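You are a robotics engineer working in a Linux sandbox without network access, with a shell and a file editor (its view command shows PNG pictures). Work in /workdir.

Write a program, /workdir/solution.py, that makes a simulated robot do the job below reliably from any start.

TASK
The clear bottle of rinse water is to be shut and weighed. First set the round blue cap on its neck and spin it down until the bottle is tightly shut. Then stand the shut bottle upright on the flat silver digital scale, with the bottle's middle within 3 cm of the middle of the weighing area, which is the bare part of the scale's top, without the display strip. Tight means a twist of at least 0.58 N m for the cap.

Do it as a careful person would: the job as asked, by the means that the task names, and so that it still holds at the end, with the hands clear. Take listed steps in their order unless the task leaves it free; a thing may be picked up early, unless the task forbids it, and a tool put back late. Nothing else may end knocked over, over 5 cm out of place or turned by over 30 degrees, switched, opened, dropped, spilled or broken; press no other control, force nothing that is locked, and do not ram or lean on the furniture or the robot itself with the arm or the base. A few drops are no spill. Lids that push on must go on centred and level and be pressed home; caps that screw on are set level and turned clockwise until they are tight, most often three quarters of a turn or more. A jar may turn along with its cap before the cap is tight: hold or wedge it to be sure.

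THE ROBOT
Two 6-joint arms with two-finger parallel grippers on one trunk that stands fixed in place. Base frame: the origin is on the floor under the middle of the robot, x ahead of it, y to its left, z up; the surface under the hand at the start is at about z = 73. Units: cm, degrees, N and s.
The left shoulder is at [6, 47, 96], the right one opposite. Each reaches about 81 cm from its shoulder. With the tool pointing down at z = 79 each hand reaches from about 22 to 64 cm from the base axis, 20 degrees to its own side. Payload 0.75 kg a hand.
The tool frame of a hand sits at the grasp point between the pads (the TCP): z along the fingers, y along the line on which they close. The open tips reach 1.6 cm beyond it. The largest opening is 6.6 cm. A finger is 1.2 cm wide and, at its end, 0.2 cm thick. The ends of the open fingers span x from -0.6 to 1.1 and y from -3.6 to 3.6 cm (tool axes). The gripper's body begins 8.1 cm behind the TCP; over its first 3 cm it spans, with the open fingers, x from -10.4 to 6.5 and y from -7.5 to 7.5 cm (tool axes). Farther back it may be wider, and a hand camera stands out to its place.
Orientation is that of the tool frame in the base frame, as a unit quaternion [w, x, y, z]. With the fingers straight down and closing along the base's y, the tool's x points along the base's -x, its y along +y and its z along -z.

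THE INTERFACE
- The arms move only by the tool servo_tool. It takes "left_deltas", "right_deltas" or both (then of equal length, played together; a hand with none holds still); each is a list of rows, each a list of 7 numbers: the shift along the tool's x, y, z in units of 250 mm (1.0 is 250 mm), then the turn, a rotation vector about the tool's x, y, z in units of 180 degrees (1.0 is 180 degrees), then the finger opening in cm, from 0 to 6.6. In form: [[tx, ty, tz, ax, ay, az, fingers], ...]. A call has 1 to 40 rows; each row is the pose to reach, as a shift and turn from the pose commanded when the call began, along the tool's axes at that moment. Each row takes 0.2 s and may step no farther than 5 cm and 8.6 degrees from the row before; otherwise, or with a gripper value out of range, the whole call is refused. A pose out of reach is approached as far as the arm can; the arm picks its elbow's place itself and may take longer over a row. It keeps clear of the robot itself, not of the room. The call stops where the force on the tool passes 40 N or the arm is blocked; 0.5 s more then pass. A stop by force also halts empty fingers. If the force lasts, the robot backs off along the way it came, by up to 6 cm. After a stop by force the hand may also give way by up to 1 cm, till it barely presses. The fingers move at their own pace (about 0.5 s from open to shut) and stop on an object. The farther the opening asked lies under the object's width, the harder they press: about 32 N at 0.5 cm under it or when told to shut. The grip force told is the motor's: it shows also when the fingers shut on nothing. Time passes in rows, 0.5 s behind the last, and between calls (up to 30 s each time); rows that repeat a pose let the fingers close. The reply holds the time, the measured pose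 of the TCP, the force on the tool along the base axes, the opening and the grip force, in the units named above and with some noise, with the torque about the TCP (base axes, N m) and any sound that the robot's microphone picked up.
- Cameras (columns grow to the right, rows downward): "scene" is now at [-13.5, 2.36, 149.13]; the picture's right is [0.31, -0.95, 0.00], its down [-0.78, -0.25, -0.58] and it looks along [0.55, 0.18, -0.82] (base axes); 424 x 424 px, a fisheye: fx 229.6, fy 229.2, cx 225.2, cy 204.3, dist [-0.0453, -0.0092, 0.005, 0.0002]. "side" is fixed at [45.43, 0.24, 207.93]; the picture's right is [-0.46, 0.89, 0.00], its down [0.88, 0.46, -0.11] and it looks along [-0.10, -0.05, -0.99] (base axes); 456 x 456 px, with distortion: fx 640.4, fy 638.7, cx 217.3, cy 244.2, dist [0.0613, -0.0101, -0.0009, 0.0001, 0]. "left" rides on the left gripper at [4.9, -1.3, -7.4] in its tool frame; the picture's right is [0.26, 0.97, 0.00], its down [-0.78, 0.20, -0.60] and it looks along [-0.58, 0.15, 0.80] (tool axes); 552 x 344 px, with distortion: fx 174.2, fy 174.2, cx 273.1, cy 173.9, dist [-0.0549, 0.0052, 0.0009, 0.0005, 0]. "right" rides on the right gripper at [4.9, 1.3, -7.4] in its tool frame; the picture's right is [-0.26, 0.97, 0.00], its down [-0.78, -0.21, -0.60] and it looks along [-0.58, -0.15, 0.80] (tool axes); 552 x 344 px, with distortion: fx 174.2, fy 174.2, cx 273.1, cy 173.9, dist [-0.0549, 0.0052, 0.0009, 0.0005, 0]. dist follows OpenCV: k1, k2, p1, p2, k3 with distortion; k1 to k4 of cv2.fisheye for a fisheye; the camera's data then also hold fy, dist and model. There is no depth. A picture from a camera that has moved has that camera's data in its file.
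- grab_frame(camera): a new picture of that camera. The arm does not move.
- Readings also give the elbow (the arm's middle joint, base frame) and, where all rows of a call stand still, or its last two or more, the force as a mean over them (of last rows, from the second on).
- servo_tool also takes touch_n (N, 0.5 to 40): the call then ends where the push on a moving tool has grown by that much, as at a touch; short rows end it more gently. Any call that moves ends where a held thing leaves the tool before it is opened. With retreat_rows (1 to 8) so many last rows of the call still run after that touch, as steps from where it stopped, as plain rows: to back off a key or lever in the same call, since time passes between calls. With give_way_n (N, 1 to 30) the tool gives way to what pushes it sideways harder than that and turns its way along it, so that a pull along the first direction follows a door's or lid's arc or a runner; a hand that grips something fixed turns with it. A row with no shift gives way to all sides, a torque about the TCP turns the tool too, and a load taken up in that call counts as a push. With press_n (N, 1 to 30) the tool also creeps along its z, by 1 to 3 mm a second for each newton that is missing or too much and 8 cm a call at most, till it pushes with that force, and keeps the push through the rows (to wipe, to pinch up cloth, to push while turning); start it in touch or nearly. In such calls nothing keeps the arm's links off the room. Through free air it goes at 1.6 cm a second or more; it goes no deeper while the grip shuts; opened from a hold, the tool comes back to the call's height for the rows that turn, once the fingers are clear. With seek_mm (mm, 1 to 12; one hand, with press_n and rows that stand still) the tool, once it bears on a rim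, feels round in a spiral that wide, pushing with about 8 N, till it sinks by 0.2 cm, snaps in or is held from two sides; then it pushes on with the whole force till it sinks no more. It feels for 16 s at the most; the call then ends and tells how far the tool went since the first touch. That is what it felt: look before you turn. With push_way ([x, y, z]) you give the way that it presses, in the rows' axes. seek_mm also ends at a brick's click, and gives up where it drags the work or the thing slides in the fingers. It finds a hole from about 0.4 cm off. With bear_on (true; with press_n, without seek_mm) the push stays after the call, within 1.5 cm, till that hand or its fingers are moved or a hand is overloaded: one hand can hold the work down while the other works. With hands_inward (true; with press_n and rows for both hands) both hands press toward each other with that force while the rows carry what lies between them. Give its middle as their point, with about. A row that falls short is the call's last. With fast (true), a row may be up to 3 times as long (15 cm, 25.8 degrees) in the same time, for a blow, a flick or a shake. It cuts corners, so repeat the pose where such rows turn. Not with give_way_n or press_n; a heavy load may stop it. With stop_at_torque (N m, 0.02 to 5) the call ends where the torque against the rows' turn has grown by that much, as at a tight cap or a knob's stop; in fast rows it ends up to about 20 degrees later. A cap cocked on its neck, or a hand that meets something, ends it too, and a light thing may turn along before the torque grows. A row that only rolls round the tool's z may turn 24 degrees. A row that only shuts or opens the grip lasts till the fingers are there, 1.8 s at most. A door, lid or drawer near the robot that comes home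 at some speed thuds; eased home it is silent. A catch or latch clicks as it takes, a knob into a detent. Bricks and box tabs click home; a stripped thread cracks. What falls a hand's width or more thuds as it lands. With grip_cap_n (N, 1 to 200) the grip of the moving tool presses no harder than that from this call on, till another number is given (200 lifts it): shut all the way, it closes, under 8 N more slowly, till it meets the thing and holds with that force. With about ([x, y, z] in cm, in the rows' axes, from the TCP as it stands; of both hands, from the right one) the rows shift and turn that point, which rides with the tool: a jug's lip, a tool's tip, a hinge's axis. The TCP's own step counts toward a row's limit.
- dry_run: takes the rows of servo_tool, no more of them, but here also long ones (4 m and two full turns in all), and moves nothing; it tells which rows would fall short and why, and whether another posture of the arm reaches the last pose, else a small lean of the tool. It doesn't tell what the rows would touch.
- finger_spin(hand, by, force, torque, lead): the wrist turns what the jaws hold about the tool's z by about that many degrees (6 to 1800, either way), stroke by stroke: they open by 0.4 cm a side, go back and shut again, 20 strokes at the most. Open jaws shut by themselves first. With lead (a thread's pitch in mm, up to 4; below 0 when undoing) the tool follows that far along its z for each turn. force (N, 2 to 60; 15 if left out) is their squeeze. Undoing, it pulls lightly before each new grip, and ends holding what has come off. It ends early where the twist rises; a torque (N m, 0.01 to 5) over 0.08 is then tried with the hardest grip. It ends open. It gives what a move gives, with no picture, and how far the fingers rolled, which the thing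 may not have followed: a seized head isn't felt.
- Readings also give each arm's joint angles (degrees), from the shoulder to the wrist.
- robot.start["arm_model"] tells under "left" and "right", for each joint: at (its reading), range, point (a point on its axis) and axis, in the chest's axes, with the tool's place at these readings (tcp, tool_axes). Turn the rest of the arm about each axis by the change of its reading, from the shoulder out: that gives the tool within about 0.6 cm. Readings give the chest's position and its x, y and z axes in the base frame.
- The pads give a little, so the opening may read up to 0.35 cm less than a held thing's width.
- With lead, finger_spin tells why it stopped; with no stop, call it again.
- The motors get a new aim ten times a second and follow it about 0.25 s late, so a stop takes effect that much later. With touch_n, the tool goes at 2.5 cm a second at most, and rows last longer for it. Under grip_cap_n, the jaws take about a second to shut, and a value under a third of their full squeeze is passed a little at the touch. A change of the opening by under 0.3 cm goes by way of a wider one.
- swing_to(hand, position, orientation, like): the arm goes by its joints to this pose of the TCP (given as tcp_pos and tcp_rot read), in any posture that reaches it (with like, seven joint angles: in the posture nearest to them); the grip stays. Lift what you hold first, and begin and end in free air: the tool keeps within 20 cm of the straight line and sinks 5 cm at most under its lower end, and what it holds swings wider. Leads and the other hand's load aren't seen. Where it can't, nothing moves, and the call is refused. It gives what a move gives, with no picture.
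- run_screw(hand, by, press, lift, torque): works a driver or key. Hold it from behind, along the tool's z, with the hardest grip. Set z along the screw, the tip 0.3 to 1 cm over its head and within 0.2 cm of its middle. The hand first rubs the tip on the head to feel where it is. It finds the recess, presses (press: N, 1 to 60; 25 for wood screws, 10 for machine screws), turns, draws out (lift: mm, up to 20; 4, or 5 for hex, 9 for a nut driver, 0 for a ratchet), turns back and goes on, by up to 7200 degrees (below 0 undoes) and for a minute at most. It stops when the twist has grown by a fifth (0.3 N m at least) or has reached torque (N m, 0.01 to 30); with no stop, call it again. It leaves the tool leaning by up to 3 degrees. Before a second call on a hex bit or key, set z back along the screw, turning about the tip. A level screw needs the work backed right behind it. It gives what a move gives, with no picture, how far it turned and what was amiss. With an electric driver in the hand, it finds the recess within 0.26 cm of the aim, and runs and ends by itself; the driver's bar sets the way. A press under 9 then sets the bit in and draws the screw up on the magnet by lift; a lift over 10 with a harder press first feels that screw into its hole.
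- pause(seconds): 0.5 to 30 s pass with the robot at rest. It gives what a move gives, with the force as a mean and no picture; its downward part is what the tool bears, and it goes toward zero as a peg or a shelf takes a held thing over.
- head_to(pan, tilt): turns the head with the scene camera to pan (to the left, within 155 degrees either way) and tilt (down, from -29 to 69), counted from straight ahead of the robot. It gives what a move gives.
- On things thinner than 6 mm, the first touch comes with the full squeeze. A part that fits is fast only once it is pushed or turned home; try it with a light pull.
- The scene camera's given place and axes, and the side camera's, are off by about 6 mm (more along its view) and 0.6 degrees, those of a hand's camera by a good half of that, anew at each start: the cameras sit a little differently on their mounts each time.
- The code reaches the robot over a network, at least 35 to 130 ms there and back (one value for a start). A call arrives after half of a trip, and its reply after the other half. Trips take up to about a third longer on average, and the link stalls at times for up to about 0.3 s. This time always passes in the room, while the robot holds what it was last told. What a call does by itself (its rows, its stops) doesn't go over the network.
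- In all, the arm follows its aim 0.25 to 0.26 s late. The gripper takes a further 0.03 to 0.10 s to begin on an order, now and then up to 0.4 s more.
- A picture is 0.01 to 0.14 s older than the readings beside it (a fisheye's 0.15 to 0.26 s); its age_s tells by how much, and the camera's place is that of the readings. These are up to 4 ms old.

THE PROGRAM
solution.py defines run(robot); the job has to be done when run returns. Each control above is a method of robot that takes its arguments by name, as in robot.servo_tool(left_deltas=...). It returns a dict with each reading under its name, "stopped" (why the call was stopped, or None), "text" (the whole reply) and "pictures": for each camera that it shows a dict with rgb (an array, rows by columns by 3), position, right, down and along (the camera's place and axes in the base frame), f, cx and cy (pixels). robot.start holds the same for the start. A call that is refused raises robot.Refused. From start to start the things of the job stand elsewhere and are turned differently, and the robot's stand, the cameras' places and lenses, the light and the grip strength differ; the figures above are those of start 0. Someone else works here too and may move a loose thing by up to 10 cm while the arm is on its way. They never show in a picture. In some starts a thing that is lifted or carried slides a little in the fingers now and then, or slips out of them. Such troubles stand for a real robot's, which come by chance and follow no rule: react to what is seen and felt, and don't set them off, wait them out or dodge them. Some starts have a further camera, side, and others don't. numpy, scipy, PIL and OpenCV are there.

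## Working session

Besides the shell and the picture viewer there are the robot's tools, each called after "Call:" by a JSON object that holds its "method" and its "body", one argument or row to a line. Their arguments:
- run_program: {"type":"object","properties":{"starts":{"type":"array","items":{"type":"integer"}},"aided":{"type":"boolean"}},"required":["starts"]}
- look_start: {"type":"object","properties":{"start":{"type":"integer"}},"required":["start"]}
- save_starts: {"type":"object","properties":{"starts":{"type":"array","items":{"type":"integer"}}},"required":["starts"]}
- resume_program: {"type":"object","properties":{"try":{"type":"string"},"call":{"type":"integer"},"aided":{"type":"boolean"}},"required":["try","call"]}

Start 0 reads:
t: 0.0
left_tcp_pos: [34.56, 7.58, 97.07]
left_tcp_rot: [-0.004, 0.001, 1.0, 0.006]
left_force: [-0.1, -0.1, 0.3]
left_torque: [-0.02, -0.05, 0.02]
left_opening: 6.6
left_grasp_force: 0.1
left_joint angles: [54.1, 27.5, 0.0, 68.0, 0.0, 85.5, 53.9]
left_elbow: [17.21, 31.49, 119.88]
right_tcp_pos: [39.13, -23.76, 101.83]
right_tcp_rot: [-0.005, -0.002, 1.0, -0.004]
right_force: [1.1, 0.5, 0.8]
right_torque: [-0.07, 0.06, -0.01]
right_opening: 6.6
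right_grasp_force: 0.2
right_joint angles: [35.1, 9.6, 0.0, 85.7, 0.0, 85.4, 34.9]
right_elbow: [14.88, -40.8, 124.59]
chest position: [-0.0, -0.02, 96.0]
chest axes: [[1.0, 0.0, 0.0], [0.0, 1.0, 0.0], [0.0, 0.0, 1.0]]
head pan, tilt: [18.1, 54.7]
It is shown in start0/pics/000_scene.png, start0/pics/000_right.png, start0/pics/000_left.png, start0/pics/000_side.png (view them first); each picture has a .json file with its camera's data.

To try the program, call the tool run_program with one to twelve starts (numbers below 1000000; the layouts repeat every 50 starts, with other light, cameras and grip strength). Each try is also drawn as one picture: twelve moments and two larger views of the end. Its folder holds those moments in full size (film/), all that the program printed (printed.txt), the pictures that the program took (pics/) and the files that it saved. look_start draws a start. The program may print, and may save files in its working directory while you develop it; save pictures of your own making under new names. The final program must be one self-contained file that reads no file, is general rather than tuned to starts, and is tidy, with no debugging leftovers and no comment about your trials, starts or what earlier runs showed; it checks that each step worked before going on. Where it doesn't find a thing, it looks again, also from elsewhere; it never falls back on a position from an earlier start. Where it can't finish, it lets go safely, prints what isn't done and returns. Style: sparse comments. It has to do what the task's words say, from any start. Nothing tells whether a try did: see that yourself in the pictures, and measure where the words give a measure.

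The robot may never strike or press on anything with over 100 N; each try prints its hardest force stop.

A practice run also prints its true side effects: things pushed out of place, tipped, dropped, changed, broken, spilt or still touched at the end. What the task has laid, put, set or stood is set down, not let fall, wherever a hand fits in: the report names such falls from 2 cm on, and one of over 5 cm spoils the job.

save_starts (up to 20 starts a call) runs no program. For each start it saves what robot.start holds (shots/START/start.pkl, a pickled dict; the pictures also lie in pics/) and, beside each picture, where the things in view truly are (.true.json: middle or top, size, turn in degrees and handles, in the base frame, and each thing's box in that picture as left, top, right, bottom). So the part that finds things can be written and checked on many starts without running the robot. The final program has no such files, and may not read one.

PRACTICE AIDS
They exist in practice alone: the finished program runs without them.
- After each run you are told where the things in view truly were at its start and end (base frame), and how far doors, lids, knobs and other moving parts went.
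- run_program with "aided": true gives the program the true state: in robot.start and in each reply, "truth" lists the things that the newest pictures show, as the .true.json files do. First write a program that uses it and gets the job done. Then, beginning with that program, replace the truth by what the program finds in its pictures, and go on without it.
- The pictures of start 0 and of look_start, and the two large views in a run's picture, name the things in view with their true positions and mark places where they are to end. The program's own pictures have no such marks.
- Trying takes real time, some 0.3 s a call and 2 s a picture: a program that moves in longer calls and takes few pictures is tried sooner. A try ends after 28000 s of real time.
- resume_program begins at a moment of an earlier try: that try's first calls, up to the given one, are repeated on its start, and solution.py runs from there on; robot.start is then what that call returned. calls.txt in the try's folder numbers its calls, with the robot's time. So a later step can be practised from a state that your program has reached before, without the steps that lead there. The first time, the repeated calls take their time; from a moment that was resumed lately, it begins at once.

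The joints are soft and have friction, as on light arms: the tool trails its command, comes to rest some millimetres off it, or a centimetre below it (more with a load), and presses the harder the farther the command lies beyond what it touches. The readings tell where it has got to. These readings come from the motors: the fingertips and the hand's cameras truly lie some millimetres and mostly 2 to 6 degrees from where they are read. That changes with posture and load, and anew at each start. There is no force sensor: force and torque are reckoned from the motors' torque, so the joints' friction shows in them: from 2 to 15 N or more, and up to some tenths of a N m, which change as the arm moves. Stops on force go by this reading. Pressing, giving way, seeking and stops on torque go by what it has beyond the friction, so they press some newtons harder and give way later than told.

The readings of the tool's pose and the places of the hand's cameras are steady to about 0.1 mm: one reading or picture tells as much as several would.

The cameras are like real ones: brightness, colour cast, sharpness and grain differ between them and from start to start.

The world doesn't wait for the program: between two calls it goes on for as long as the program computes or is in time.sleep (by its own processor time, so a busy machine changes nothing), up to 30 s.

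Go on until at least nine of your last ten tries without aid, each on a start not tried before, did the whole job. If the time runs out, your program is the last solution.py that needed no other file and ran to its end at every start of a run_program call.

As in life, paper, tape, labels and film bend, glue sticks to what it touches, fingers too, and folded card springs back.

```bash
cd /workdir; ls -laR . | head -50; cat start0/pics/*.json; nproc; python3 -c "import cv2,scipy,numpy,sys;print(cv2.__version__,scipy.__version__,numpy.__version__,sys.version)"; pip list 2>/dev/null
```

```text
.:
total 16
drwxr-xr-x  4 agent agent 4096 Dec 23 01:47 .
drwxr-xr-x 22 root  root  4096 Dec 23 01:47 ..
drwxr-xr-x  2 agent agent 4096 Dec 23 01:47 pics
drwxr-xr-x  3 agent agent 4096 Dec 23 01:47 start0

./pics:
total 8
drwxr-xr-x 2 agent agent 4096 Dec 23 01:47 .
drwxr-xr-x 4 agent agent 4096 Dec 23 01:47 ..

./start0:
total 12
drwxr-xr-x 3 agent agent 4096 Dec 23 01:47 .
drwxr-xr-x 4 agent agent 4096 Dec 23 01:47 ..
drwxr-xr-x 2 agent agent 4096 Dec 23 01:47 pics

./start0/pics:
total 1140
drwxr-xr-x 2 agent agent   4096 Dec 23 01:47 .
drwxr-xr-x 3 agent agent   4096 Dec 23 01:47 ..
-rw-r--r-- 1 agent agent    270 Jan  1  1970 000_left.json
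-rw-r--r-- 1 agent agent 273754 Jan  1  1970 000_left.png
-rw-r--r-- 1 agent agent    276 Jan  1  1970 000_right.json
-rw-r--r-- 1 agent agent 279396 Jan  1  1970 000_right.png
-rw-r--r-- 1 agent agent    271 Jan  1  1970 000_scene.json
-rw-r--r-- 1 agent agent 253613 Jan  1  1970 000_scene.png
-rw-r--r-- 1 agent agent    273 Jan  1  1970 000_side.json
-rw-r--r-- 1 agent agent 331063 Jan  1  1970 000_side.png
{"position": [29.81, 6.14, 104.5], "right": [-0.2537, 0.9671, 0.0145], "down": [0.7809, 0.196, 0.5932], "along": [0.5709, 0.1618, -0.805], "f": 174.2, "cx": 273.1, "cy": 173.9, "fy": 174.2, "dist": [-0.0549, 0.0052, 0.0009, 0.0005, 0], "model": "radial", "age_s": 0.124}{"position": [34.39, -22.44, 109.27], "right": [0.2535, 0.9673, -0.0096], "down": [0.7821, -0.1991, 0.5905], "along": [0.5692, -0.1572, -0.807], "f": 174.2, "cx": 273.1, "cy": 173.9, "fy": 174.2, "dist": [-0.0549, 0.0052, 0.0009, 0.0005, 0], "model": "radial", "age_s": 0.135}{"position": [-13.5, 2.36, 149.13], "right": [0.3114, -0.9503, 0.0], "down": [-0.7754, -0.2541, -0.5781], "along": [0.5494, 0.1801, -0.8159], "f": 229.6, "cx": 225.2, "cy": 204.3, "fy": 229.2, "dist": [-0.0453, -0.0092, 0.005, 0.0002], "model": "fisheye", "age_s": 0.231}{"position": [45.43, 0.24, 207.93], "right": [-0.4598, 0.888, 0.0], "down": [0.8829, 0.4572, -0.1074], "along": [-0.0954, -0.0494, -0.9942], "f": 640.4, "cx": 217.3, "cy": 244.2, "fy": 638.7, "dist": [0.0613, -0.0101, -0.0009, 0.0001, 0], "model": "radial", "age_s": 0.129}2
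4.12.0 1.16.1 2.3.5 3.13.15 (main, Aug  5 2026, 12:25:43) [GCC 15.3.0]
```

View /workdir/start0/pics/000_scene.png

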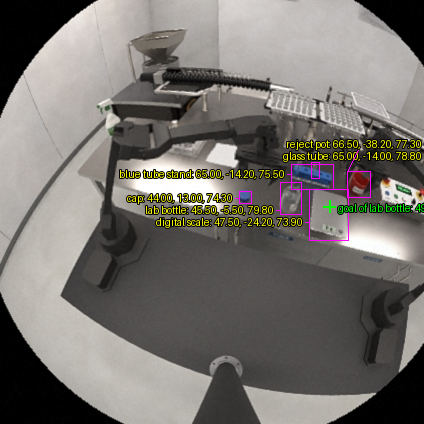

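View /workdir/start0/pics/000_right.png

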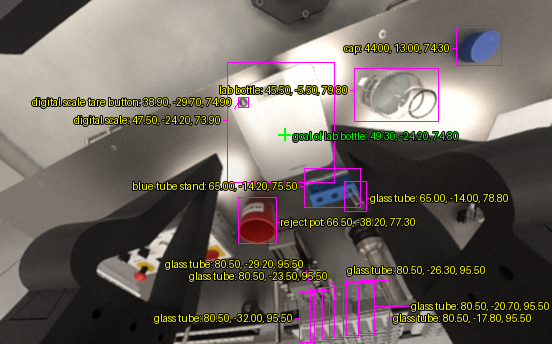

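View /workdir/start0/pics/000_left.png

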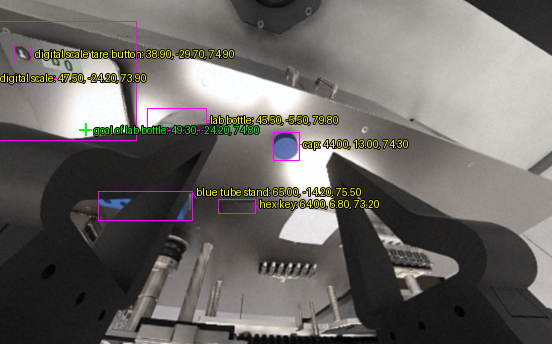

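View /workdir/start0/pics/000_side.png

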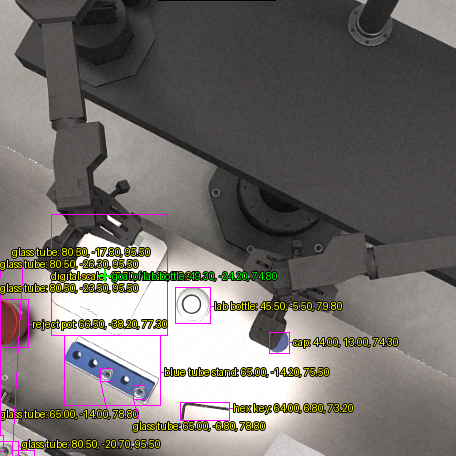

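Call:
{"method": "save_starts", "body": {
  "starts": [0,1,2,3,4,5,6,7,8,9,10,11,12,13,14,15,16,17,18,19]
}}

```text
shots/0: start.pkl, pics/000_scene.true.json, pics/000_right.true.json, pics/000_left.true.json, pics/000_side.true.json
shots/1: start.pkl, pics/000_scene.true.json, pics/000_right.true.json, pics/000_left.true.json, pics/000_side.true.json
shots/2: start.pkl, pics/000_scene.true.json, pics/000_right.true.json, pics/000_left.true.json, pics/000_side.true.json
shots/3: start.pkl, pics/000_scene.true.json, pics/000_right.true.json, pics/000_left.true.json, pics/000_side.true.json
shots/4: start.pkl, pics/000_scene.true.json, pics/000_right.true.json, pics/000_left.true.json, pics/000_side.true.json
shots/5: start.pkl, pics/000_scene.true.json, pics/000_right.true.json, pics/000_left.true.json, pics/000_side.true.json
shots/6: start.pkl, pics/000_scene.true.json, pics/000_right.true.json, pics/000_left.true.json, pics/000_side.true.json
shots/7: start.pkl, pics/000_scene.true.json, pics/000_right.true.json, pics/000_left.true.json, pics/000_side.true.json
shots/8: start.pkl, pics/000_scene.true.json, pics/000_right.true.json, pics/000_left.true.json, pics/000_side.true.json
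shots/9: start.pkl, pics/000_scene.true.json, pics/000_right.true.json, pics/000_left.true.json, pics/000_side.true.json
shots/10: start.pkl, pics/000_scene.true.json, pics/000_right.true.json, pics/000_left.true.json, pics/000_side.true.json
shots/11: start.pkl, pics/000_scene.true.json, pics/000_right.true.json, pics/000_left.true.json, pics/000_side.true.json
shots/12: start.pkl, pics/000_scene.true.json, pics/000_right.true.json, pics/000_left.true.json, pics/000_side.true.json
shots/13: start.pkl, pics/000_scene.true.json, pics/000_right.true.json, pics/000_left.true.json, pics/000_side.true.json
shots/14: start.pkl, pics/000_scene.true.json, pics/000_right.true.json, pics/000_left.true.json, pics/000_side.true.json
shots/15: start.pkl, pics/000_scene.true.json, pics/000_right.true.json, pics/000_left.true.json, pics/000_side.true.json
shots/16: start.pkl, pics/000_scene.true.json, pics/000_right.true.json, pics/000_left.true.json, pics/000_side.true.json
shots/17: start.pkl, pics/000_scene.true.json, pics/000_right.true.json, pics/000_left.true.json, pics/000_side.true.json
shots/18: start.pkl, pics/000_scene.true.json, pics/000_right.true.json, pics/000_left.true.json, pics/000_side.true.json
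shots/19: start.pkl, pics/000_scene.true.json, pics/000_right.true.json, pics/000_left.true.json, pics/000_side.true.json
```

```bash
cd /workdir; ls shots/0 shots/0/pics; cat shots/0/pics/000_right.true.json; echo; python3 -c "
import pickle,pprint,numpy as np
d=pickle.load(open('shots/0/start.pkl','rb'))
for k,v in d.items():
    if k=='pictures':
        for c,p in v.items(): print(c,{a:(b if a!='rgb' else (b.shape,b.dtype)) for a,b in p.items()})
    else: print(k); pprint.pprint(v,width=200)
"
```

```text
shots/0:
pics
start.pkl

shots/0/pics:
000_left.json
000_left.png
000_left.true.json
000_right.json
000_right.png
000_right.true.json
000_scene.json
000_scene.png
000_scene.true.json
000_side.json
000_side.png
000_side.true.json
{"time_s": 0.0, "things": [{"name": "lab bottle", "centre": [45.5, -5.5, 79.8], "size": [7.0, 7.0, 13.6], "yaw": -32.0, "tilt": 0, "foot_top_z": [73.0, 86.6], "box": [354, 68, 438, 121]}, {"name": "digital scale pan", "top": [49.3, -24.2, 74.8], "size": [14.6, 14.0], "yaw": -90.0}, {"name": "cap", "centre": [44.0, 13.0, 74.3], "size": [4.7, 4.7, 2.6], "yaw": -90.0, "tilt": 0, "foot_top_z": [73.0, 75.6], "box": [456, 27, 501, 65]}, {"name": "digital scale tare button", "centre": [38.9, -29.7, 74.9], "handles": [[38.9, -29.7, 75.1]], "moves": "slides", "axis": [0.0, 0.0, -1.0], "now": -0.0, "shut_open": [0.0, 0.2], "box": [238, 97, 248, 107]}, {"name": "digital scale", "centre": [47.5, -24.2, 73.9], "size": [17.0, 22.0, 1.8], "yaw": -90.0, "tilt": 0, "foot_top_z": [73.0, 74.8], "box": [227, 62, 334, 182]}, {"name": "glass tube", "centre": [65.0, -14.0, 78.8], "size": [2.3, 2.3, 9.2], "yaw": -90.0, "tilt": 3, "foot_top_z": [74.1, 83.5], "box": [344, 181, 366, 211]}, {"name": "hex key", "centre": [64.0, 6.8, 73.2], "size": [9.5, 3.6, 0.5], "yaw":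 -70.0, "tilt": 0, "foot_top_z": [73.0, 73.5], "handles": [[62.3, 7.2, 73.2]]}, {"name": "glass tube", "centre": [65.0, -6.8, 78.8], "size": [2.3, 2.3, 9.2], "yaw": -90.0, "tilt": 3, "foot_top_z": [74.1, 83.5]}, {"name": "blue tube stand", "centre": [65.0, -14.2, 75.5], "size": [19.0, 6.0, 5.0], "yaw": -90.0, "tilt": 0, "foot_top_z": [73.0, 78.0], "box": [304, 168, 360, 207]}, {"name": "reject pot", "centre": [66.5, -38.2, 77.3], "size": [9.4, 9.2, 8.5], "yaw": -90.0, "tilt": 0, "foot_top_z": [73.0, 81.5], "box": [238, 197, 276, 243]}, {"name": "glass tube", "centre": [80.5, -23.5, 95.5], "size": [2.3, 2.3, 9.2], "yaw": -90.0, "tilt": 0, "foot_top_z": [90.9, 100.2], "box": [334, 285, 358, 337]}, {"name": "glass tube", "centre": [80.5, -26.3, 95.5], "size": [2.3, 2.3, 9.2], "yaw": -90.0, "tilt": 0, "foot_top_z": [90.9, 100.2], "box": [322, 287, 343, 339]}, {"name": "glass tube", "centre": [80.5, -20.7, 95.5], "size": [2.3, 2.3, 9.2], "yaw": -90.0, "tilt": 0, "foot_top_z": [90.9, 100.2], "box": [346, 282, 374, 335]}, {"name": "glass tube", "centre": [80.5, -29.2, 95.5], "size": [2.3, 2.3, 9.2], "yaw": -90.0, "tilt": 0, "foot_top_z": [90.9, 100.2], "box": [310, 290, 329, 341]}, {"name": "glass tube", "centre": [80.5, -17.8, 95.5], "size": [2.3, 2.3, 9.2], "yaw": -90.0, "tilt": 0, "foot_top_z": [90.9, 100.2], "box": [359, 280, 389, 333]}, {"name": "glass tube", "centre": [80.5, -32.0, 95.5], "size": [2.3, 2.3, 9.2], "yaw": -90.0, "tilt": 0, "foot_top_z": [90.9, 100.2], "box": [299, 292, 314, 342]}]}
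stopped
None
text
('t: 0.0\n'
 'left_tcp_pos: [34.56, 7.58, 97.07]\n'
 'left_tcp_rot: [-0.004, 0.001, 1.0, 0.006]\n'
 'left_force: [-0.1, -0.1, 0.3]\n'
 'left_torque: [-0.02, -0.05, 0.02]\n'
 'left_opening: 6.6\n'
 'left_grasp_force: 0.1\n'
 'left_joint angles: [54.1, 27.5, 0.0, 68.0, 0.0, 85.5, 53.9]\n'
 'left_elbow: [17.21, 31.49, 119.88]\n'
 'right_tcp_pos: [39.13, -23.76, 101.83]\n'
 'right_tcp_rot: [-0.005, -0.002, 1.0, -0.004]\n'
 'right_force: [1.1, 0.5, 0.8]\n'
 'right_torque: [-0.07, 0.06, -0.01]\n'
 'right_opening: 6.6\n'
 'right_grasp_force: 0.2\n'
 'right_joint angles: [35.1, 9.6, 0.0, 85.7, 0.0, 85.4, 34.9]\n'
 'right_elbow: [14.88, -40.8, 124.59]\n'
 'chest position: [-0.0, -0.02, 96.0]\n'
 'chest axes: [[1.0, 0.0, 0.0], [0.0, 1.0, 0.0], [0.0, 0.0, 1.0]]\n'
 'head pan, tilt: [18.1, 54.7]')
t
0.0
left_tcp_pos
[34.56, 7.58, 97.07]
left_tcp_rot
[-0.004, 0.001, 1.0, 0.006]
left_force
[-0.1, -0.1, 0.3]
left_torque
[-0.02, -0.05, 0.02]
left_opening
6.6
left_grasp_force
0.1
left_joint angles
[54.1, 27.5, 0.0, 68.0, 0.0, 85.5, 53.9]
left_elbow
[17.21, 31.49, 119.88]
right_tcp_pos
[39.13, -23.76, 101.83]
right_tcp_rot
[-0.005, -0.002, 1.0, -0.004]
right_force
[1.1, 0.5, 0.8]
right_torque
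[-0.07, 0.06, -0.01]
right_opening
6.6
right_grasp_force
0.2
right_joint angles
[35.1, 9.6, 0.0, 85.7, 0.0, 85.4, 34.9]
right_elbow
[14.88, -40.8, 124.59]
chest position
[-0.0, -0.02, 96.0]
chest axes
[[1.0, 0.0, 0.0], [0.0, 1.0, 0.0], [0.0, 0.0, 1.0]]
head pan, tilt
[18.1, 54.7]
scene {'position': array([-13.5 ,   2.36, 149.13]), 'right': array([ 0.3114, -0.9503,  0.    ]), 'down': array([-0.7754, -0.2541, -0.5781]), 'along': array([ 0.5494,  0.1801, -0.8159]), 'f': 229.6, 'cx': 225.2, 'cy': 204.3, 'fy': 229.2, 'dist': array([-0.0453, -0.0092,  0.005 ,  0.0002]), 'model': 'fisheye', 'age_s': 0.231, 'rgb': ((424, 424, 3), dtype('uint8'))}
right {'position': array([ 34.39, -22.44, 109.27]), 'right': array([ 0.2535,  0.9673, -0.0096]), 'down': array([ 0.7821, -0.1991,  0.5905]), 'along': array([ 0.5692, -0.1572, -0.807 ]), 'f': 174.2, 'cx': 273.1, 'cy': 173.9, 'fy': 174.2, 'dist': array([-0.0549,  0.0052,  0.0009,  0.0005,  0.    ]), 'model': 'radial', 'age_s': 0.135, 'rgb': ((344, 552, 3), dtype('uint8'))}
left {'position': array([ 29.81,   6.14, 104.5 ]), 'right': array([-0.2537,  0.9671,  0.0145]), 'down': array([0.7809, 0.196 , 0.5932]), 'along': array([ 0.5709,  0.1618, -0.805 ]), 'f': 174.2, 'cx': 273.1, 'cy': 173.9, 'fy': 174.2, 'dist': array([-0.0549,  0.0052,  0.0009,  0.0005,  0.    ]), 'model': 'radial', 'age_s': 0.124, 'rgb': ((344, 552, 3), dtype('uint8'))}
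side {'position': array([ 45.43,   0.24, 207.93]), 'right': array([-0.4598,  0.888 ,  0.    ]), 'down': array([ 0.8829,  0.4572, -0.1074]), 'along': array([-0.0954, -0.0494, -0.9942]), 'f': 640.4, 'cx': 217.3, 'cy': 244.2, 'fy': 638.7, 'dist': array([ 0.0613, -0.0101, -0.0009,  0.0001,  0.    ]), 'model': 'radial', 'age_s': 0.129, 'rgb': ((456, 456, 3), dtype('uint8'))}
arm_model
{'left': {'at': [54.11, 27.48, 0.0, 67.95, -0.02, 85.45, 53.94],
          'axis': [[0.0, 0.0, -1.0], [0.8101, 0.5863, 0.0], [0.0, 0.0, 0.0], [0.8101, 0.5863, 0.0], [-0.5836, 0.8065, 0.0948], [0.8101, 0.5862, 0.0004], [0.0087, -0.0128, 0.9999]],
          'point': [[6.0, 47.0, -4.8], [6.0, 47.0, 0.0], [6.0, 47.0, 0.0], [17.21, 31.5, 23.87], [28.89, 15.37, 21.97], [34.72, 7.31, 21.02], [34.63, 7.44, 10.55]],
          'range': [[-175.0, 175.0], [-104.0, 70.0], [0.0, 0.0], [2.0, 178.0], [-175.0, 175.0], [-105.0, 126.0], [-175.0, 175.0]],
          'slides': [False, False, False, False, False, False, False],
          'tcp': [34.56, 7.57, 1.05],
          'tool_axes': [[-1.0, 0.0021, 0.008], [0.0022, 0.9999, 0.0128], [-0.0079, 0.0128, -0.9999]]},
 'right': {'at': [35.07, 9.56, 0.0, 85.74, -0.02, 85.45, 34.87],
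           'axis': [[0.0, 0.0, 1.0], [-0.5746, 0.8184, 0.0], [0.0, 0.0, 0.0], [-0.5746, 0.8184, 0.0], [0.8149, 0.5721, -0.0925], [-0.5746, 0.8184, -0.0003], [-0.0106, -0.0078, -0.9999]],
           'point': [[6.0, -47.0, -4.81], [6.0, -47.0, 0.0], [6.0, -47.0, 0.0], [14.89, -40.76, 28.59], [31.18, -29.32, 26.74], [39.33, -23.6, 25.82], [39.22, -23.68, 15.35]],
           'range': [[-175.0, 175.0], [-104.0, 70.0], [0.0, 0.0], [2.0, 178.0], [-175.0, 175.0], [-105.0, 126.0], [-175.0, 175.0]],
           'slides': [False, False, False, False, False, False, False],
           'tcp': [39.13, -23.75, 5.85],
           'tool_axes': [[-0.9999, -0.0027, 0.0099], [-0.0028, 1.0, -0.0078], [-0.0098, -0.0078, -0.9999]]}}
```

```bash
cd /workdir; cat > summ.py <<'E'
import pickle,json,glob,sys,os
for s in sorted(map(int,os.listdir('shots'))):
    d=pickle.load(open(f'shots/{s}/start.pkl','rb'))
    T={}
    for f in glob.glob(f'shots/{s}/pics/*.true.json'):
        j=json.load(open(f))
        for t in (j if isinstance(j,list) else j['things']):
            T.setdefault(t['name'],t)
    print(s,list(d['pictures']),d['left_tcp_pos'],d['right_tcp_pos'],d['head pan, tilt'],d['chest position'])
    for n,t in T.items():
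        if 'glass' in n: continue
        print('   ',{k:v for k,v in t.items() if k!='box'})
E
python3 summ.py | head -120
```

```text
0 ['scene', 'right', 'left', 'side'] [34.56, 7.58, 97.07] [39.13, -23.76, 101.83] [18.1, 54.7] [-0.0, -0.02, 96.0]
    {'name': 'lab bottle', 'centre': [45.5, -5.5, 79.8], 'size': [7.0, 7.0, 13.6], 'yaw': -32.0, 'tilt': 0, 'foot_top_z': [73.0, 86.6]}
    {'name': 'digital scale pan', 'top': [49.3, -24.2, 74.8], 'size': [14.6, 14.0], 'yaw': -90.0}
    {'name': 'cap', 'centre': [44.0, 13.0, 74.3], 'size': [4.7, 4.7, 2.6], 'yaw': -90.0, 'tilt': 0, 'foot_top_z': [73.0, 75.6]}
    {'name': 'digital scale tare button', 'centre': [38.9, -29.7, 74.9], 'handles': [[38.9, -29.7, 75.1]], 'moves': 'slides', 'axis': [0.0, 0.0, -1.0], 'now': -0.0, 'shut_open': [0.0, 0.2]}
    {'name': 'digital scale', 'centre': [47.5, -24.2, 73.9], 'size': [17.0, 22.0, 1.8], 'yaw': -90.0, 'tilt': 0, 'foot_top_z': [73.0, 74.8]}
    {'name': 'hex key', 'centre': [64.0, 6.8, 73.2], 'size': [9.5, 3.6, 0.5], 'yaw': -70.0, 'tilt': 0, 'foot_top_z': [73.0, 73.5], 'handles': [[62.3, 7.2, 73.2]]}
    {'name': 'blue tube stand', 'centre': [65.0, -14.2, 75.5], 'size': [19.0, 6.0, 5.0], 'yaw': -90.0, 'tilt': 0, 'foot_top_z': [73.0, 78.0]}
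    {'name': 'reject pot', 'centre': [66.5, -38.2, 77.3], 'size': [9.4, 9.2, 8.5], 'yaw': -90.0, 'tilt': 0, 'foot_top_z': [73.0, 81.5]}
1 ['scene', 'right', 'left', 'side'] [39.51, 19.94, 100.46] [36.59, -20.22, 100.71] [21.6, 43.2] [-0.0, 0.02, 96.0]
    {'name': 'lab bottle', 'centre': [34.4, 2.5, 79.8], 'size': [7.0, 7.0, 13.6], 'yaw': 99.0, 'tilt': 0, 'foot_top_z': [73.0, 86.6]}
    {'name': 'digital scale pan', 'top': [48.3, -21.0, 74.8], 'size': [14.6, 14.0], 'yaw': -90.0}
    {'name': 'digital scale tare button', 'centre': [37.9, -26.5, 74.9], 'handles': [[37.9, -26.5, 75.1]], 'moves': 'slides', 'axis': [0.0, 0.0, -1.0], 'now': -0.0, 'shut_open': [0.0, 0.2]}
    {'name': 'cap', 'centre': [39.0, 13.0, 74.3], 'size': [4.7, 4.7, 2.6], 'yaw': -90.0, 'tilt': 0, 'foot_top_z': [73.0, 75.6]}
    {'name': 'digital scale', 'centre': [46.5, -21.0, 73.9], 'size': [17.0, 22.0, 1.8], 'yaw': -90.0, 'tilt': 0, 'foot_top_z': [73.0, 74.8]}
    {'name': 'lint-free wipe', 'centre': [62.5, 28.7, 73.1], 'corners': [[69.9, 35.8, 73.1], [55.2, 36.6, 73.1], [54.8, 21.8, 73.2], [69.5, 21.1, 73.1]], 'top_z': 73.2, 'own_corners': [[55.2, 36.6, 73.1], [54.8, 21.8, 73.2], [69.5, 21.1, 73.1], [69.9, 35.8, 73.1]], 'lies_open': 1.0}
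    {'name': 'hex key', 'centre': [63.0, 10.0, 73.2], 'size': [9.5, 3.6, 0.5], 'yaw': -70.0, 'tilt': 0, 'foot_top_z': [73.0, 73.5], 'handles': [[61.3, 10.4, 73.2]]}
    {'name': 'blue tube stand', 'centre': [64.0, -11.0, 75.5], 'size': [19.0, 6.0, 5.0], 'yaw': -90.0, 'tilt': 0, 'foot_top_z': [73.0, 78.0]}
2 ['scene', 'right', 'left', 'side'] [35.32, 1.95, 96.88] [35.81, -34.43, 106.32] [-2.4, 59.9] [0.0, 0.02, 96.01]
    {'name': 'lab bottle', 'centre': [43.5, -16.3, 79.8], 'size': [7.0, 7.0, 13.6], 'yaw': 104.0, 'tilt': 0, 'foot_top_z': [73.0, 86.6]}
    {'name': 'digital scale pan', 'top': [39.3, -30.6, 74.8], 'size': [14.6, 14.0], 'yaw': -90.0}
    {'name': 'cap', 'centre': [34.0, 13.0, 74.3], 'size': [4.7, 4.7, 2.6], 'yaw': -90.0, 'tilt': 0, 'foot_top_z': [73.0, 75.6]}
    {'name': 'hex key', 'centre': [54.0, 0.4, 73.2], 'size': [9.5, 3.6, 0.5], 'yaw': -70.0, 'tilt': 0, 'foot_top_z': [73.0, 73.5], 'handles': [[52.3, 0.8, 73.2]]}
    {'name': 'digital scale tare button', 'centre': [28.9, -36.1, 74.9], 'handles': [[28.9, -36.1, 75.1]], 'moves': 'slides', 'axis': [0.0, 0.0, -1.0], 'now': -0.0, 'shut_open': [0.0, 0.2]}
    {'name': 'digital scale', 'centre': [37.5, -30.6, 73.9], 'size': [17.0, 22.0, 1.8], 'yaw': -90.0, 'tilt': 0, 'foot_top_z': [73.0, 74.8]}
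3 ['scene', 'right', 'left', 'side'] [33.58, 11.34, 102.92] [31.49, -16.23, 105.26] [3.1, 56.8] [-0.0, -0.01, 95.99]
    {'name': 'lab bottle', 'centre': [52.0, -5.4, 79.8], 'size': [7.0, 7.0, 13.6], 'yaw': -111.0, 'tilt': 0, 'foot_top_z': [73.0, 86.6]}
    {'name': 'digital scale pan', 'top': [45.4, -26.0, 74.8], 'size': [14.6, 14.0], 'yaw': -90.0}
    {'name': 'cap', 'centre': [44.0, 8.0, 74.3], 'size': [4.7, 4.7, 2.6], 'yaw': -90.0, 'tilt': 0, 'foot_top_z': [73.0, 75.6]}
    {'name': 'digital scale tare button', 'centre': [35.0, -31.5, 74.9], 'handles': [[35.0, -31.5, 75.1]], 'moves': 'slides', 'axis': [0.0, 0.0, -1.0], 'now': -0.0, 'shut_open': [0.0, 0.2]}
    {'name': 'digital scale', 'centre': [43.6, -26.0, 73.9], 'size': [17.0, 22.0, 1.8], 'yaw': -90.0, 'tilt': 0, 'foot_top_z': [73.0, 74.8]}
    {'name': 'hex key', 'centre': [60.1, 5.0, 73.2], 'size': [9.5, 3.6, 0.5], 'yaw': -70.0, 'tilt': 0, 'foot_top_z': [73.0, 73.5], 'handles': [[58.4, 5.4, 73.2]]}
    {'name': 'blue tube stand', 'centre': [61.1, -16.0, 75.5], 'size': [19.0, 6.0, 5.0], 'yaw': -90.0, 'tilt': 0, 'foot_top_z': [73.0, 78.0]}
4 ['scene', 'right', 'left', 'side'] [33.01, 13.02, 102.16] [37.67, -18.2, 100.12] [-11.4, 34.4] [-0.02, -0.02, 96.0]
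    {'name': 'lab bottle', 'centre': [48.8, -1.8, 79.8], 'size': [7.0, 7.0, 13.6], 'yaw': 125.0, 'tilt': 0, 'foot_top_z': [73.0, 86.6]}
    {'name': 'digital scale pan', 'top': [49.3, -24.8, 74.8], 'size': [14.6, 14.0], 'yaw': -90.0}
    {'name': 'digital scale tare button', 'centre': [38.9, -30.3, 74.9], 'handles': [[38.9, -30.3, 75.1]], 'moves': 'slides', 'axis': [0.0, 0.0, -1.0], 'now': -0.0, 'shut_open': [0.0, 0.2]}
    {'name': 'digital scale', 'centre': [47.5, -24.8, 73.9], 'size': [17.0, 22.0, 1.8], 'yaw': -90.0, 'tilt': 0, 'foot_top_z': [73.0, 74.8]}
    {'name': 'cap', 'centre': [44.0, 13.0, 74.3], 'size': [4.7, 4.7, 2.6], 'yaw': -90.0, 'tilt': 0, 'foot_top_z': [73.0, 75.6]}
    {'name': 'blue tube stand', 'centre': [65.0, -14.8, 75.5], 'size': [19.0, 6.0, 5.0], 'yaw': -90.0, 'tilt': 0, 'foot_top_z': [73.0, 78.0]}
    {'name': 'reject pot', 'centre': [66.5, -38.8, 77.3], 'size': [9.4, 9.2, 8.5], 'yaw': -90.0, 'tilt': 0, 'foot_top_z': [73.0, 81.5]}
    {'name': 'hex key', 'centre': [64.0, 6.2, 73.2], 'size': [9.5, 3.6, 0.5], 'yaw': -70.0, 'tilt': 0, 'foot_top_z': [73.0, 73.5], 'handles': [[62.3, 6.6, 73.2]]}
5 ['scene', 'right', 'left', 'side'] [34.48, 8.02, 97.08] [34.42, -23.84, 103.71] [-3.7, 51.0] [-0.0, 0.01, 96.0]
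    {'name': 'lab bottle', 'centre': [38.9, -6.1, 79.8], 'size': [7.0, 7.0, 13.6], 'yaw': -13.0, 'tilt': 0, 'foot_top_z': [73.0, 86.6]}
    {'name': 'digital scale pan', 'top': [49.3, -28.9, 74.8], 'size': [14.6, 14.0], 'yaw': -90.0}
    {'name': 'cap', 'centre': [44.0, 13.0, 74.3], 'size': [4.7, 4.7, 2.6], 'yaw': -90.0, 'tilt': 0, 'foot_top_z': [73.0, 75.6]}
    {'name': 'digital scale tare button', 'centre': [38.9, -34.4, 74.9], 'handles': [[38.9, -34.4, 75.1]], 'moves': 'slides', 'axis': [0.0, 0.0, -1.0], 'now': -0.0, 'shut_open': [0.0, 0.2]}
    {'name': 'digital scale', 'centre': [47.5, -28.9, 73.9], 'size': [17.0, 22.0, 1.8], 'yaw': -90.0, 'tilt': 0, 'foot_top_z': [73.0, 74.8]}
    {'name': 'hex key', 'centre': [64.0, 2.1, 73.2], 'size': [9.5, 3.6, 0.5], 'yaw': -70.0, 'tilt': 0, 'foot_top_z': [73.0, 73.5], 'handles': [[62.3, 2.5, 73.2]]}
    {'name': 'blue tube stand', 'centre': [65.0, -18.9, 75.5], 'size': [19.0, 6.0, 5.0], 'yaw': -90.0, 'tilt': 0, 'foot_top_z': [73.0, 78.0]}
6 ['scene', 'right', 'left', 'side'] [32.52, 14.05, 105.1] [32.31, -14.29, 100.2] [14.1, 62.2] [-0.0, -0.02, 96.0]
    {'name': 'lab bottle', 'centre': [44.1, 5.0, 79.8], 'size': [7.0, 7.0, 13.6], 'yaw': -98.0, 'tilt': 0, 'foot_top_z': [73.0, 86.6]}
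    {'name': 'digital scale pan', 'top': [39.3, -22.0, 74.8], 'size': [14.6, 14.0], 'yaw': -90.0}
    {'name': 'digital scale', 'centre': [37.5, -22.0, 73.9], 'size': [17.0, 22.0, 1.8], 'yaw': -90.0, 'tilt': 0, 'foot_top_z': [73.0, 74.8]}
    {'name': 'digital scale tare button', 'centre': [28.9, -27.5, 74.9], 'handles': [[28.9, -27.5, 75.1]], 'moves': 'slides', 'axis': [0.0, 0.0, -1.0], 'now': -0.0, 'shut_open': [0.0, 0.2]}
    {'name': 'cap', 'centre': [34.0, 18.0, 74.3], 'size': [4.7, 4.7, 2.6], 'yaw': -90.0, 'tilt': 0, 'foot_top_z': [73.0, 75.6]}
    {'name': 'blue tube stand', 'centre': [55.0, -12.0, 75.5], 'size': [19.0, 6.0, 5.0], 'yaw': -90.0, 'tilt': 0, 'foot_top_z': [73.0, 78.0]}
7 ['scene', 'right', 'left', 'side'] [39.47, 13.76, 97.13] [40.69, -28.69, 101.45] [-11.6, 56.6] [-0.01, -0.0, 95.98]
    {'name': 'lab bottle', 'centre': [38.2, -5.7, 79.8], 'size': [7.0, 7.0, 13.6], 'yaw': 76.0, 'tilt': 0, 'foot_top_z': [73.0, 86.6]}
    {'name': 'digital scale pan', 'top': [35.2, -21.0, 74.8], 'size': [14.6, 14.0], 'yaw': -90.0}
    {'name': 'cap', 'centre': [34.0, 13.0, 74.3], 'size': [4.7, 4.7, 2.6], 'yaw': -90.0, 'tilt': 0, 'foot_top_z': [73.0, 75.6]}
    {'name': 'hex key', 'centre': [49.9, 10.0, 73.2], 'size': [9.5, 3.6, 0.5], 'yaw': -70.0, 'tilt': 0, 'foot_top_z': [73.0, 73.5], 'handles': [[48.2, 10.4, 73.2]]}
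    {'name': 'reject pot', 'centre': [52.4, -35.0, 77.3], 'size': [9.4, 9.2, 8.5], 'yaw': -90.0, 'tilt': 0, 'foot_top_z': [73.0, 81.5]}
    {'name': 'digital scale', 'centre': [33.4, -21.0, 73.9], 'size': [17.0, 22.0, 1.8], 'yaw': -90.0, 'tilt': 0, 'foot_top_z': [73.0, 74.8]}
    {'name': 'digital scale tare button', 'centre': [24.8, -26.5, 74.9], 'handles': [[24.8, -26.5, 75.1]], 'moves': 'slides', 'axis': [0.0, 0.0, -1.0], 'now': -0.0, 'shut_open': [0.0, 0.2]}
8 ['scene', 'right', 'left', 'side'] [37.96, 17.6, 99.56] [33.33, -11.93, 100.39] [17.8, 68.8] [0.02, 0.0, 95.99]
    {'name': 'lab bottle', 'centre': [54.2, 3.4, 79.8], 'size': [7.0, 7.0, 13.6], 'yaw': 169.0, 'tilt': 0, 'foot_top_z': [73.0, 86.6]}
    {'name': 'digital scale pan', 'top': [51.4, -26.0, 74.8], 'size': [14.6, 14.0], 'yaw': -90.0}
    {'name': 'cap', 'centre': [39.0, 8.0, 74.3], 'size': [4.7, 4.7, 2.6], 'yaw': -90.0, 'tilt': 0, 'foot_top_z': [73.0, 75.6]}
    {'name': 'digital scale tare button', 'centre': [41.0, -31.5, 74.9], 'handles': [[41.0, -31.5, 75.1]], 'moves': 'slides', 'axis': [0.0, 0.0, -1.0], 'now': -0.0, 'shut_open': [0.0, 0.2]}
    {'name': 'digital scale', 'centre': [49.6, -26.0, 73.9], 'size': [17.0, 22.0, 1.8], 'yaw': -90.0, 'tilt': 0, 'foot_top_z': [73.0, 74.8]}
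    {'name': 'lint-free wipe', 'centre': [62.5, 23.7, 73.1], 'corners': [[69.9, 30.8, 73.1], [55.2, 31.6, 73.1], [54.8, 16.9, 73.2], [69.5, 16.1, 73.1]], 'top_z': 73.2, 'own_corners': [[55.2, 31.6, 73.1], [54.8, 16.9, 73.2], [69.5, 16.1, 73.1], [69.9, 30.8, 73.1]], 'lies_open': 1.0}
    {'name': 'hex key', 'centre': [66.1, 5.0, 73.2], 'size': [9.5, 3.6, 0.5], 'yaw': -70.0, 'tilt': 0, 'foot_top_z': [73.0, 73.5], 'handles': [[64.4, 5.4, 73.2]]}
    {'name': 'blue tube stand', 'centre': [67.1, -16.0, 75.5], 'size': [19.0, 6.0, 5.0], 'yaw': -90.0, 'tilt': 0, 'foot_top_z': [73.0, 78.0]}
9 ['scene', 'right', 'left', 'side'] [32.4, 14.3, 100.12] [26.14, -12.53, 107.44] [20.2, 52.5] [0.0, -0.02, 95.99]
    {'name': 'lab bottle', 'centre': [35.2, 0.9, 79.8], 'size': [7.0, 7.0, 13.6], 'yaw': 151.0, 'tilt': 0, 'foot_top_z': [73.0, 86.6]}
    {'name': 'digital scale pan', 'top': [48.5, -16.0, 74.8], 'size': [14.6, 14.0], 'yaw': -90.0}
    {'name': 'cap', 'centre': [39.0, 18.0, 74.3], 'size': [4.7, 4.7, 2.6], 'yaw': -90.0, 'tilt': 0, 'foot_top_z': [73.0, 75.6]}
    {'name': 'digital scale tare button', 'centre': [38.1, -21.5, 74.9], 'handles': [[38.1, -21.5, 75.1]], 'moves': 'slides', 'axis': [0.0, 0.0, -1.0], 'now': -0.0, 'shut_open': [0.0, 0.2]}
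    {'name': 'digital scale', 'centre': [46.7, -16.0, 73.9], 'size': [17.0, 22.0, 1.8], 'yaw': -90.0, 'tilt': 0, 'foot_top_z': [73.0, 74.8]}
    {'name': 'hex key', 'centre': [63.2, 15.0, 73.2], 'size': [9.5, 3.6, 0.5], 'yaw': -70.0, 'tilt': 0, 'foot_top_z': [73.0, 73.5], 'handles': [[61.5, 15.4, 73.2]]}
    {'name': 'lint-free wipe', 'centre': [62.5, 33.7, 73.1], 'corners': [[69.9, 40.8, 73.1], [55.2, 41.6, 73.1], [54.8, 26.8, 73.2], [69.5, 26.1, 73.1]], 'top_z': 73.2, 'own_corners': [[55.2, 41.6, 73.1], [54.8, 26.8, 73.2], [69.5, 26.1, 73.1], [69.9, 40.8, 73.1]], 'lies_open': 1.0}
10 ['scene', 'right', 'left', 'side'] [38.82, 15.39, 97.14] [27.25, -9.89, 106.94] [24.3, 66.2] [0.01, 0.02, 96.01]
    {'name': 'lab bottle', 'centre': [39.9, 3.9, 79.8], 'size': [7.0, 7.0, 13.6], 'yaw': -50.0, 'tilt': 0, 'foot_top_z': [73.0, 86.6]}
    {'name': 'digital scale pan', 'top': [49.3, -19.5, 74.8], 'size': [14.6, 14.0], 'yaw': -90.0}
    {'name': 'cap', 'centre': [44.0, 18.0, 74.3], 'size': [4.7, 4.7, 2.6], 'yaw': -90.0, 'tilt': 0, 'foot_top_z': [73.0, 75.6]}
    {'name': 'hex key', 'centre': [64.0, 11.5, 73.2], 'size': [9.5, 3.6, 0.5], 'yaw': -70.0, 'tilt': 0, 'foot_top_z': [73.0, 73.5], 'handles': [[62.3, 11.9, 73.2]]}
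    {'name': 'digital scale tare button', 'centre': [38.9, -25.0, 74.9], 'handles': [[38.9, -25.0, 75.1]], 'moves': 'slides', 'axis': [0.0, 0.0, -1.0], 'now': -0.0, 'shut_open': [0.0, 0.2]}
    {'name': 'digital scale', 'centre': [47.5, -19.5, 73.9], 'size': [17.0, 22.0, 1.8], 'yaw': -90.0, 'tilt': 0, 'foot_top_z': [73.0, 74.8]}
    {'name': 'lint-free wipe', 'centre': [67.5, 33.7, 73.1], 'corners': [[74.9, 40.8, 73.1], [60.2, 41.6, 73.1], [59.8, 26.8, 73.2], [74.5, 26.1, 73.1]], 'top_z': 73.2, 'own_corners': [[60.2, 41.6, 73.1], [59.8, 26.8, 73.2], [74.5, 26.1, 73.1], [74.9, 40.8, 73.1]], 'lies_open': 1.0}
    {'name': 'blue tube stand', 'centre': [65.0, -9.5, 75.5], 'size': [19.0, 6.0, 5.0], 'yaw': -90.0, 'tilt': 0, 'foot_top_z': [73.0, 78.0]}
11 ['scene', 'right', 'left', 'side'] [38.98, 15.04, 97.07] [38.65, -15.95, 97.16] [0.2, 59.4] [0.01, 0.0, 95.99]
    {'name': 'lab bottle', 'centre': [43.2, 0.7, 79.8], 'size': [7.0, 7.0, 13.6], 'yaw': -22.0, 'tilt': 0, 'foot_top_z': [73.0, 86.6]}
    {'name': 'digital scale pan', 'top': [44.3, -24.6, 74.8], 'size': [14.6, 14.0], 'yaw': -90.0}
    {'name': 'cap', 'centre': [39.0, 13.0, 74.3], 'size': [4.7, 4.7, 2.6], 'yaw': -90.0, 'tilt': 0, 'foot_top_z': [73.0, 75.6]}
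    {'name': 'digital scale', 'centre': [42.5, -24.6, 73.9], 'size': [17.0, 22.0, 1.8], 'yaw': -90.0, 'tilt': 0, 'foot_top_z': [73.0, 74.8]}
    {'name': 'digital scale tare button', 'centre': [33.9, -30.1, 74.9], 'handles': [[33.9, -30.1, 75.1]], 'moves': 'slides', 'axis': [0.0, 0.0, -1.0], 'now': -0.0, 'shut_open': [0.0, 0.2]}
    {'name': 'blue tube stand', 'centre': [60.0, -14.6, 75.5], 'size': [19.0, 6.0, 5.0], 'yaw': -90.0, 'tilt': 0, 'foot_top_z': [73.0, 78.0]}
    {'name': 'hex key', 'centre': [59.0, 6.4, 73.2], 'size': [9.5, 3.6, 0.5], 'yaw': -70.0, 'tilt': 0, 'foot_top_z': [73.0, 73.5], 'handles': [[57.3, 6.8, 73.2]]}
    {'name': 'lint-free wipe', 'centre': [62.5, 28.7, 73.1], 'corners': [[69.9, 35.8, 73.1], [55.2, 36.6, 73.1], [54.8, 21.8, 73.2], [69.5, 21.1, 73.1]], 'top_z': 73.2, 'own_corners': [[55.2, 36.6, 73.1], [54.8, 21.8, 73.2], [69.5, 21.1, 73.1], [69.9, 35.8, 73.1]], 'lies_open': 1.0}
12 ['scene', 'right', 'left', 'side'] [31.8, 15.71, 103.09] [33.31, -12.02, 103.93] [-15.8, 41.3] [-0.0, 0.01, 96.01]
    {'name': 'lab bottle', 'centre': [33.9, -1.2, 79.8], 'size': [7.0, 7.0, 13.6], 'yaw': -90.0, 'tilt': 0, 'foot_top_z': [73.0, 86.6]}
    {'name': 'digital scale pan', 'top': [40.3, -16.0, 74.8], 'size': [14.6, 14.0], 'yaw': -90.0}
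    {'name': 'cap', 'centre': [39.0, 18.0, 74.3], 'size': [4.7, 4.7, 2.6], 'yaw': -90.0, 'tilt': 0, 'foot_top_z': [73.0, 75.6]}
    {'name': 'digital scale', 'centre': [38.5, -16.0, 73.9], 'size': [17.0, 22.0, 1.8], 'yaw': -90.0, 'tilt': 0, 'foot_top_z': [73.0, 74.8]}
    {'name': 'digital scale tare button', 'centre': [29.9, -21.5, 74.9], 'handles': [[29.9, -21.5, 75.1]], 'moves': 'slides', 'axis': [0.0, 0.0, -1.0], 'now': -0.0, 'shut_open': [0.0, 0.2]}
    {'name': 'blue tube stand', 'centre': [56.0, -6.0, 75.5], 'size': [19.0, 6.0, 5.0], 'yaw': -90.0, 'tilt': 0, 'foot_top_z': [73.0, 78.0]}
    {'name': 'hex key', 'centre': [55.0, 15.0, 73.2], 'size': [9.5, 3.6, 0.5], 'yaw': -70.0, 'tilt': 0, 'foot_top_z': [73.0, 73.5], 'handles': [[53.3, 15.4, 73.2]]}
    {'name': 'reject pot', 'centre': [57.5, -30.0, 77.3], 'size': [9.4, 9.2, 8.5], 'yaw': -90.0, 'tilt': 0, 'foot_top_z': [73.0, 81.5]}
13 ['scene', 'right', 'left', 'side'] [26.04, 12.86, 109.4] [31.14, -16.93, 110.18] [-9.5, 49.7] [0.01, 0.01, 95.98]
    {'name': 'lab bottle', 'centre': [27.0, 2.4, 79.8], 'size': [7.0, 7.0, 13.6], 'yaw': 169.0, 'tilt': 0, 'foot_top_z': [73.0, 86.6]}
    {'name': 'digital scale pan', 'top': [39.3, -25.3, 74.8], 'size': [14.6, 14.0], 'yaw': -90.0}
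    {'name': 'cap', 'centre': [34.0, 13.0, 74.3], 'size': [4.7, 4.7, 2.6], 'yaw': -90.0, 'tilt': 0, 'foot_top_z': [73.0, 75.6]}
    {'name': 'digital scale', 'centre': [37.5, -25.3, 73.9], 'size': [17.0, 22.0, 1.8], 'yaw': -90.0, 'tilt': 0, 'foot_top_z': [73.0, 74.8]}
    {'name': 'digital scale tare button', 'centre': [28.9, -30.8, 74.9], 'handles': [[28.9, -30.8, 75.1]], 'moves': 'slides', 'axis': [0.0, 0.0, -1.0], 'now': -0.0, 'shut_open': [0.0, 0.2]}
    {'name': 'blue tube stand', 'centre': [55.0, -15.3, 75.5], 'size': [19.0, 6.0, 5.0], 'yaw': -90.0, 'tilt': 0, 'foot_top_z': [73.0, 78.0]}
14 ['scene', 'right', 'left', 'side'] [33.94, 10.01, 99.34] [27.03, -10.3, 106.94] [-1.5, 57.7] [-0.0, -0.01, 96.01]
    {'name': 'lab bottle', 'centre': [41.0, 2.7, 79.8], 'size': [7.0, 7.0, 13.6], 'yaw': 177.0, 'tilt': 0, 'foot_top_z': [73.0, 86.6]}
    {'name': 'digital scale pan', 'top': [49.3, -26.4, 74.8], 'size': [14.6, 14.0], 'yaw': -90.0}
    {'name': 'cap', 'centre': [44.0, 13.0, 74.3], 'size': [4.7, 4.7, 2.6], 'yaw': -90.0, 'tilt': 0, 'foot_top_z': [73.0, 75.6]}
```

Call:
{"method": "save_starts", "body": {
  "starts": [20,21,22,23,24,25,26,27,28,29,30,31,32,33,34,35,36,37,38,39]
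}}

```text
shots/20: start.pkl, pics/000_scene.true.json, pics/000_right.true.json, pics/000_left.true.json, pics/000_side.true.json
shots/21: start.pkl, pics/000_scene.true.json, pics/000_right.true.json, pics/000_left.true.json, pics/000_side.true.json
shots/22: start.pkl, pics/000_scene.true.json, pics/000_right.true.json, pics/000_left.true.json, pics/000_side.true.json
shots/23: start.pkl, pics/000_scene.true.json, pics/000_right.true.json, pics/000_left.true.json, pics/000_side.true.json
shots/24: start.pkl, pics/000_scene.true.json, pics/000_right.true.json, pics/000_left.true.json, pics/000_side.true.json
shots/25: start.pkl, pics/000_scene.true.json, pics/000_right.true.json, pics/000_left.true.json, pics/000_side.true.json
shots/26: start.pkl, pics/000_scene.true.json, pics/000_right.true.json, pics/000_left.true.json, pics/000_side.true.json
shots/27: start.pkl, pics/000_scene.true.json, pics/000_right.true.json, pics/000_left.true.json, pics/000_side.true.json
shots/28: start.pkl, pics/000_scene.true.json, pics/000_right.true.json, pics/000_left.true.json, pics/000_side.true.json
shots/29: start.pkl, pics/000_scene.true.json, pics/000_right.true.json, pics/000_left.true.json, pics/000_side.true.json
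shots/30: start.pkl, pics/000_scene.true.json, pics/000_right.true.json, pics/000_left.true.json, pics/000_side.true.json
shots/31: start.pkl, pics/000_scene.true.json, pics/000_right.true.json, pics/000_left.true.json, pics/000_side.true.json
shots/32: start.pkl, pics/000_scene.true.json, pics/000_right.true.json, pics/000_left.true.json, pics/000_side.true.json
shots/33: start.pkl, pics/000_scene.true.json, pics/000_right.true.json, pics/000_left.true.json, pics/000_side.true.json
shots/34: start.pkl, pics/000_scene.true.json, pics/000_right.true.json, pics/000_left.true.json, pics/000_side.true.json
shots/35: start.pkl, pics/000_scene.true.json, pics/000_right.true.json, pics/000_left.true.json, pics/000_side.true.json
shots/36: start.pkl, pics/000_scene.true.json, pics/000_right.true.json, pics/000_left.true.json, pics/000_side.true.json
shots/37: start.pkl, pics/000_scene.true.json, pics/000_right.true.json, pics/000_left.true.json, pics/000_side.true.json
shots/38: start.pkl, pics/000_scene.true.json, pics/000_right.true.json, pics/000_left.true.json, pics/000_side.true.json
shots/39: start.pkl, pics/000_scene.true.json, pics/000_right.true.json, pics/000_left.true.json, pics/000_side.true.json
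```

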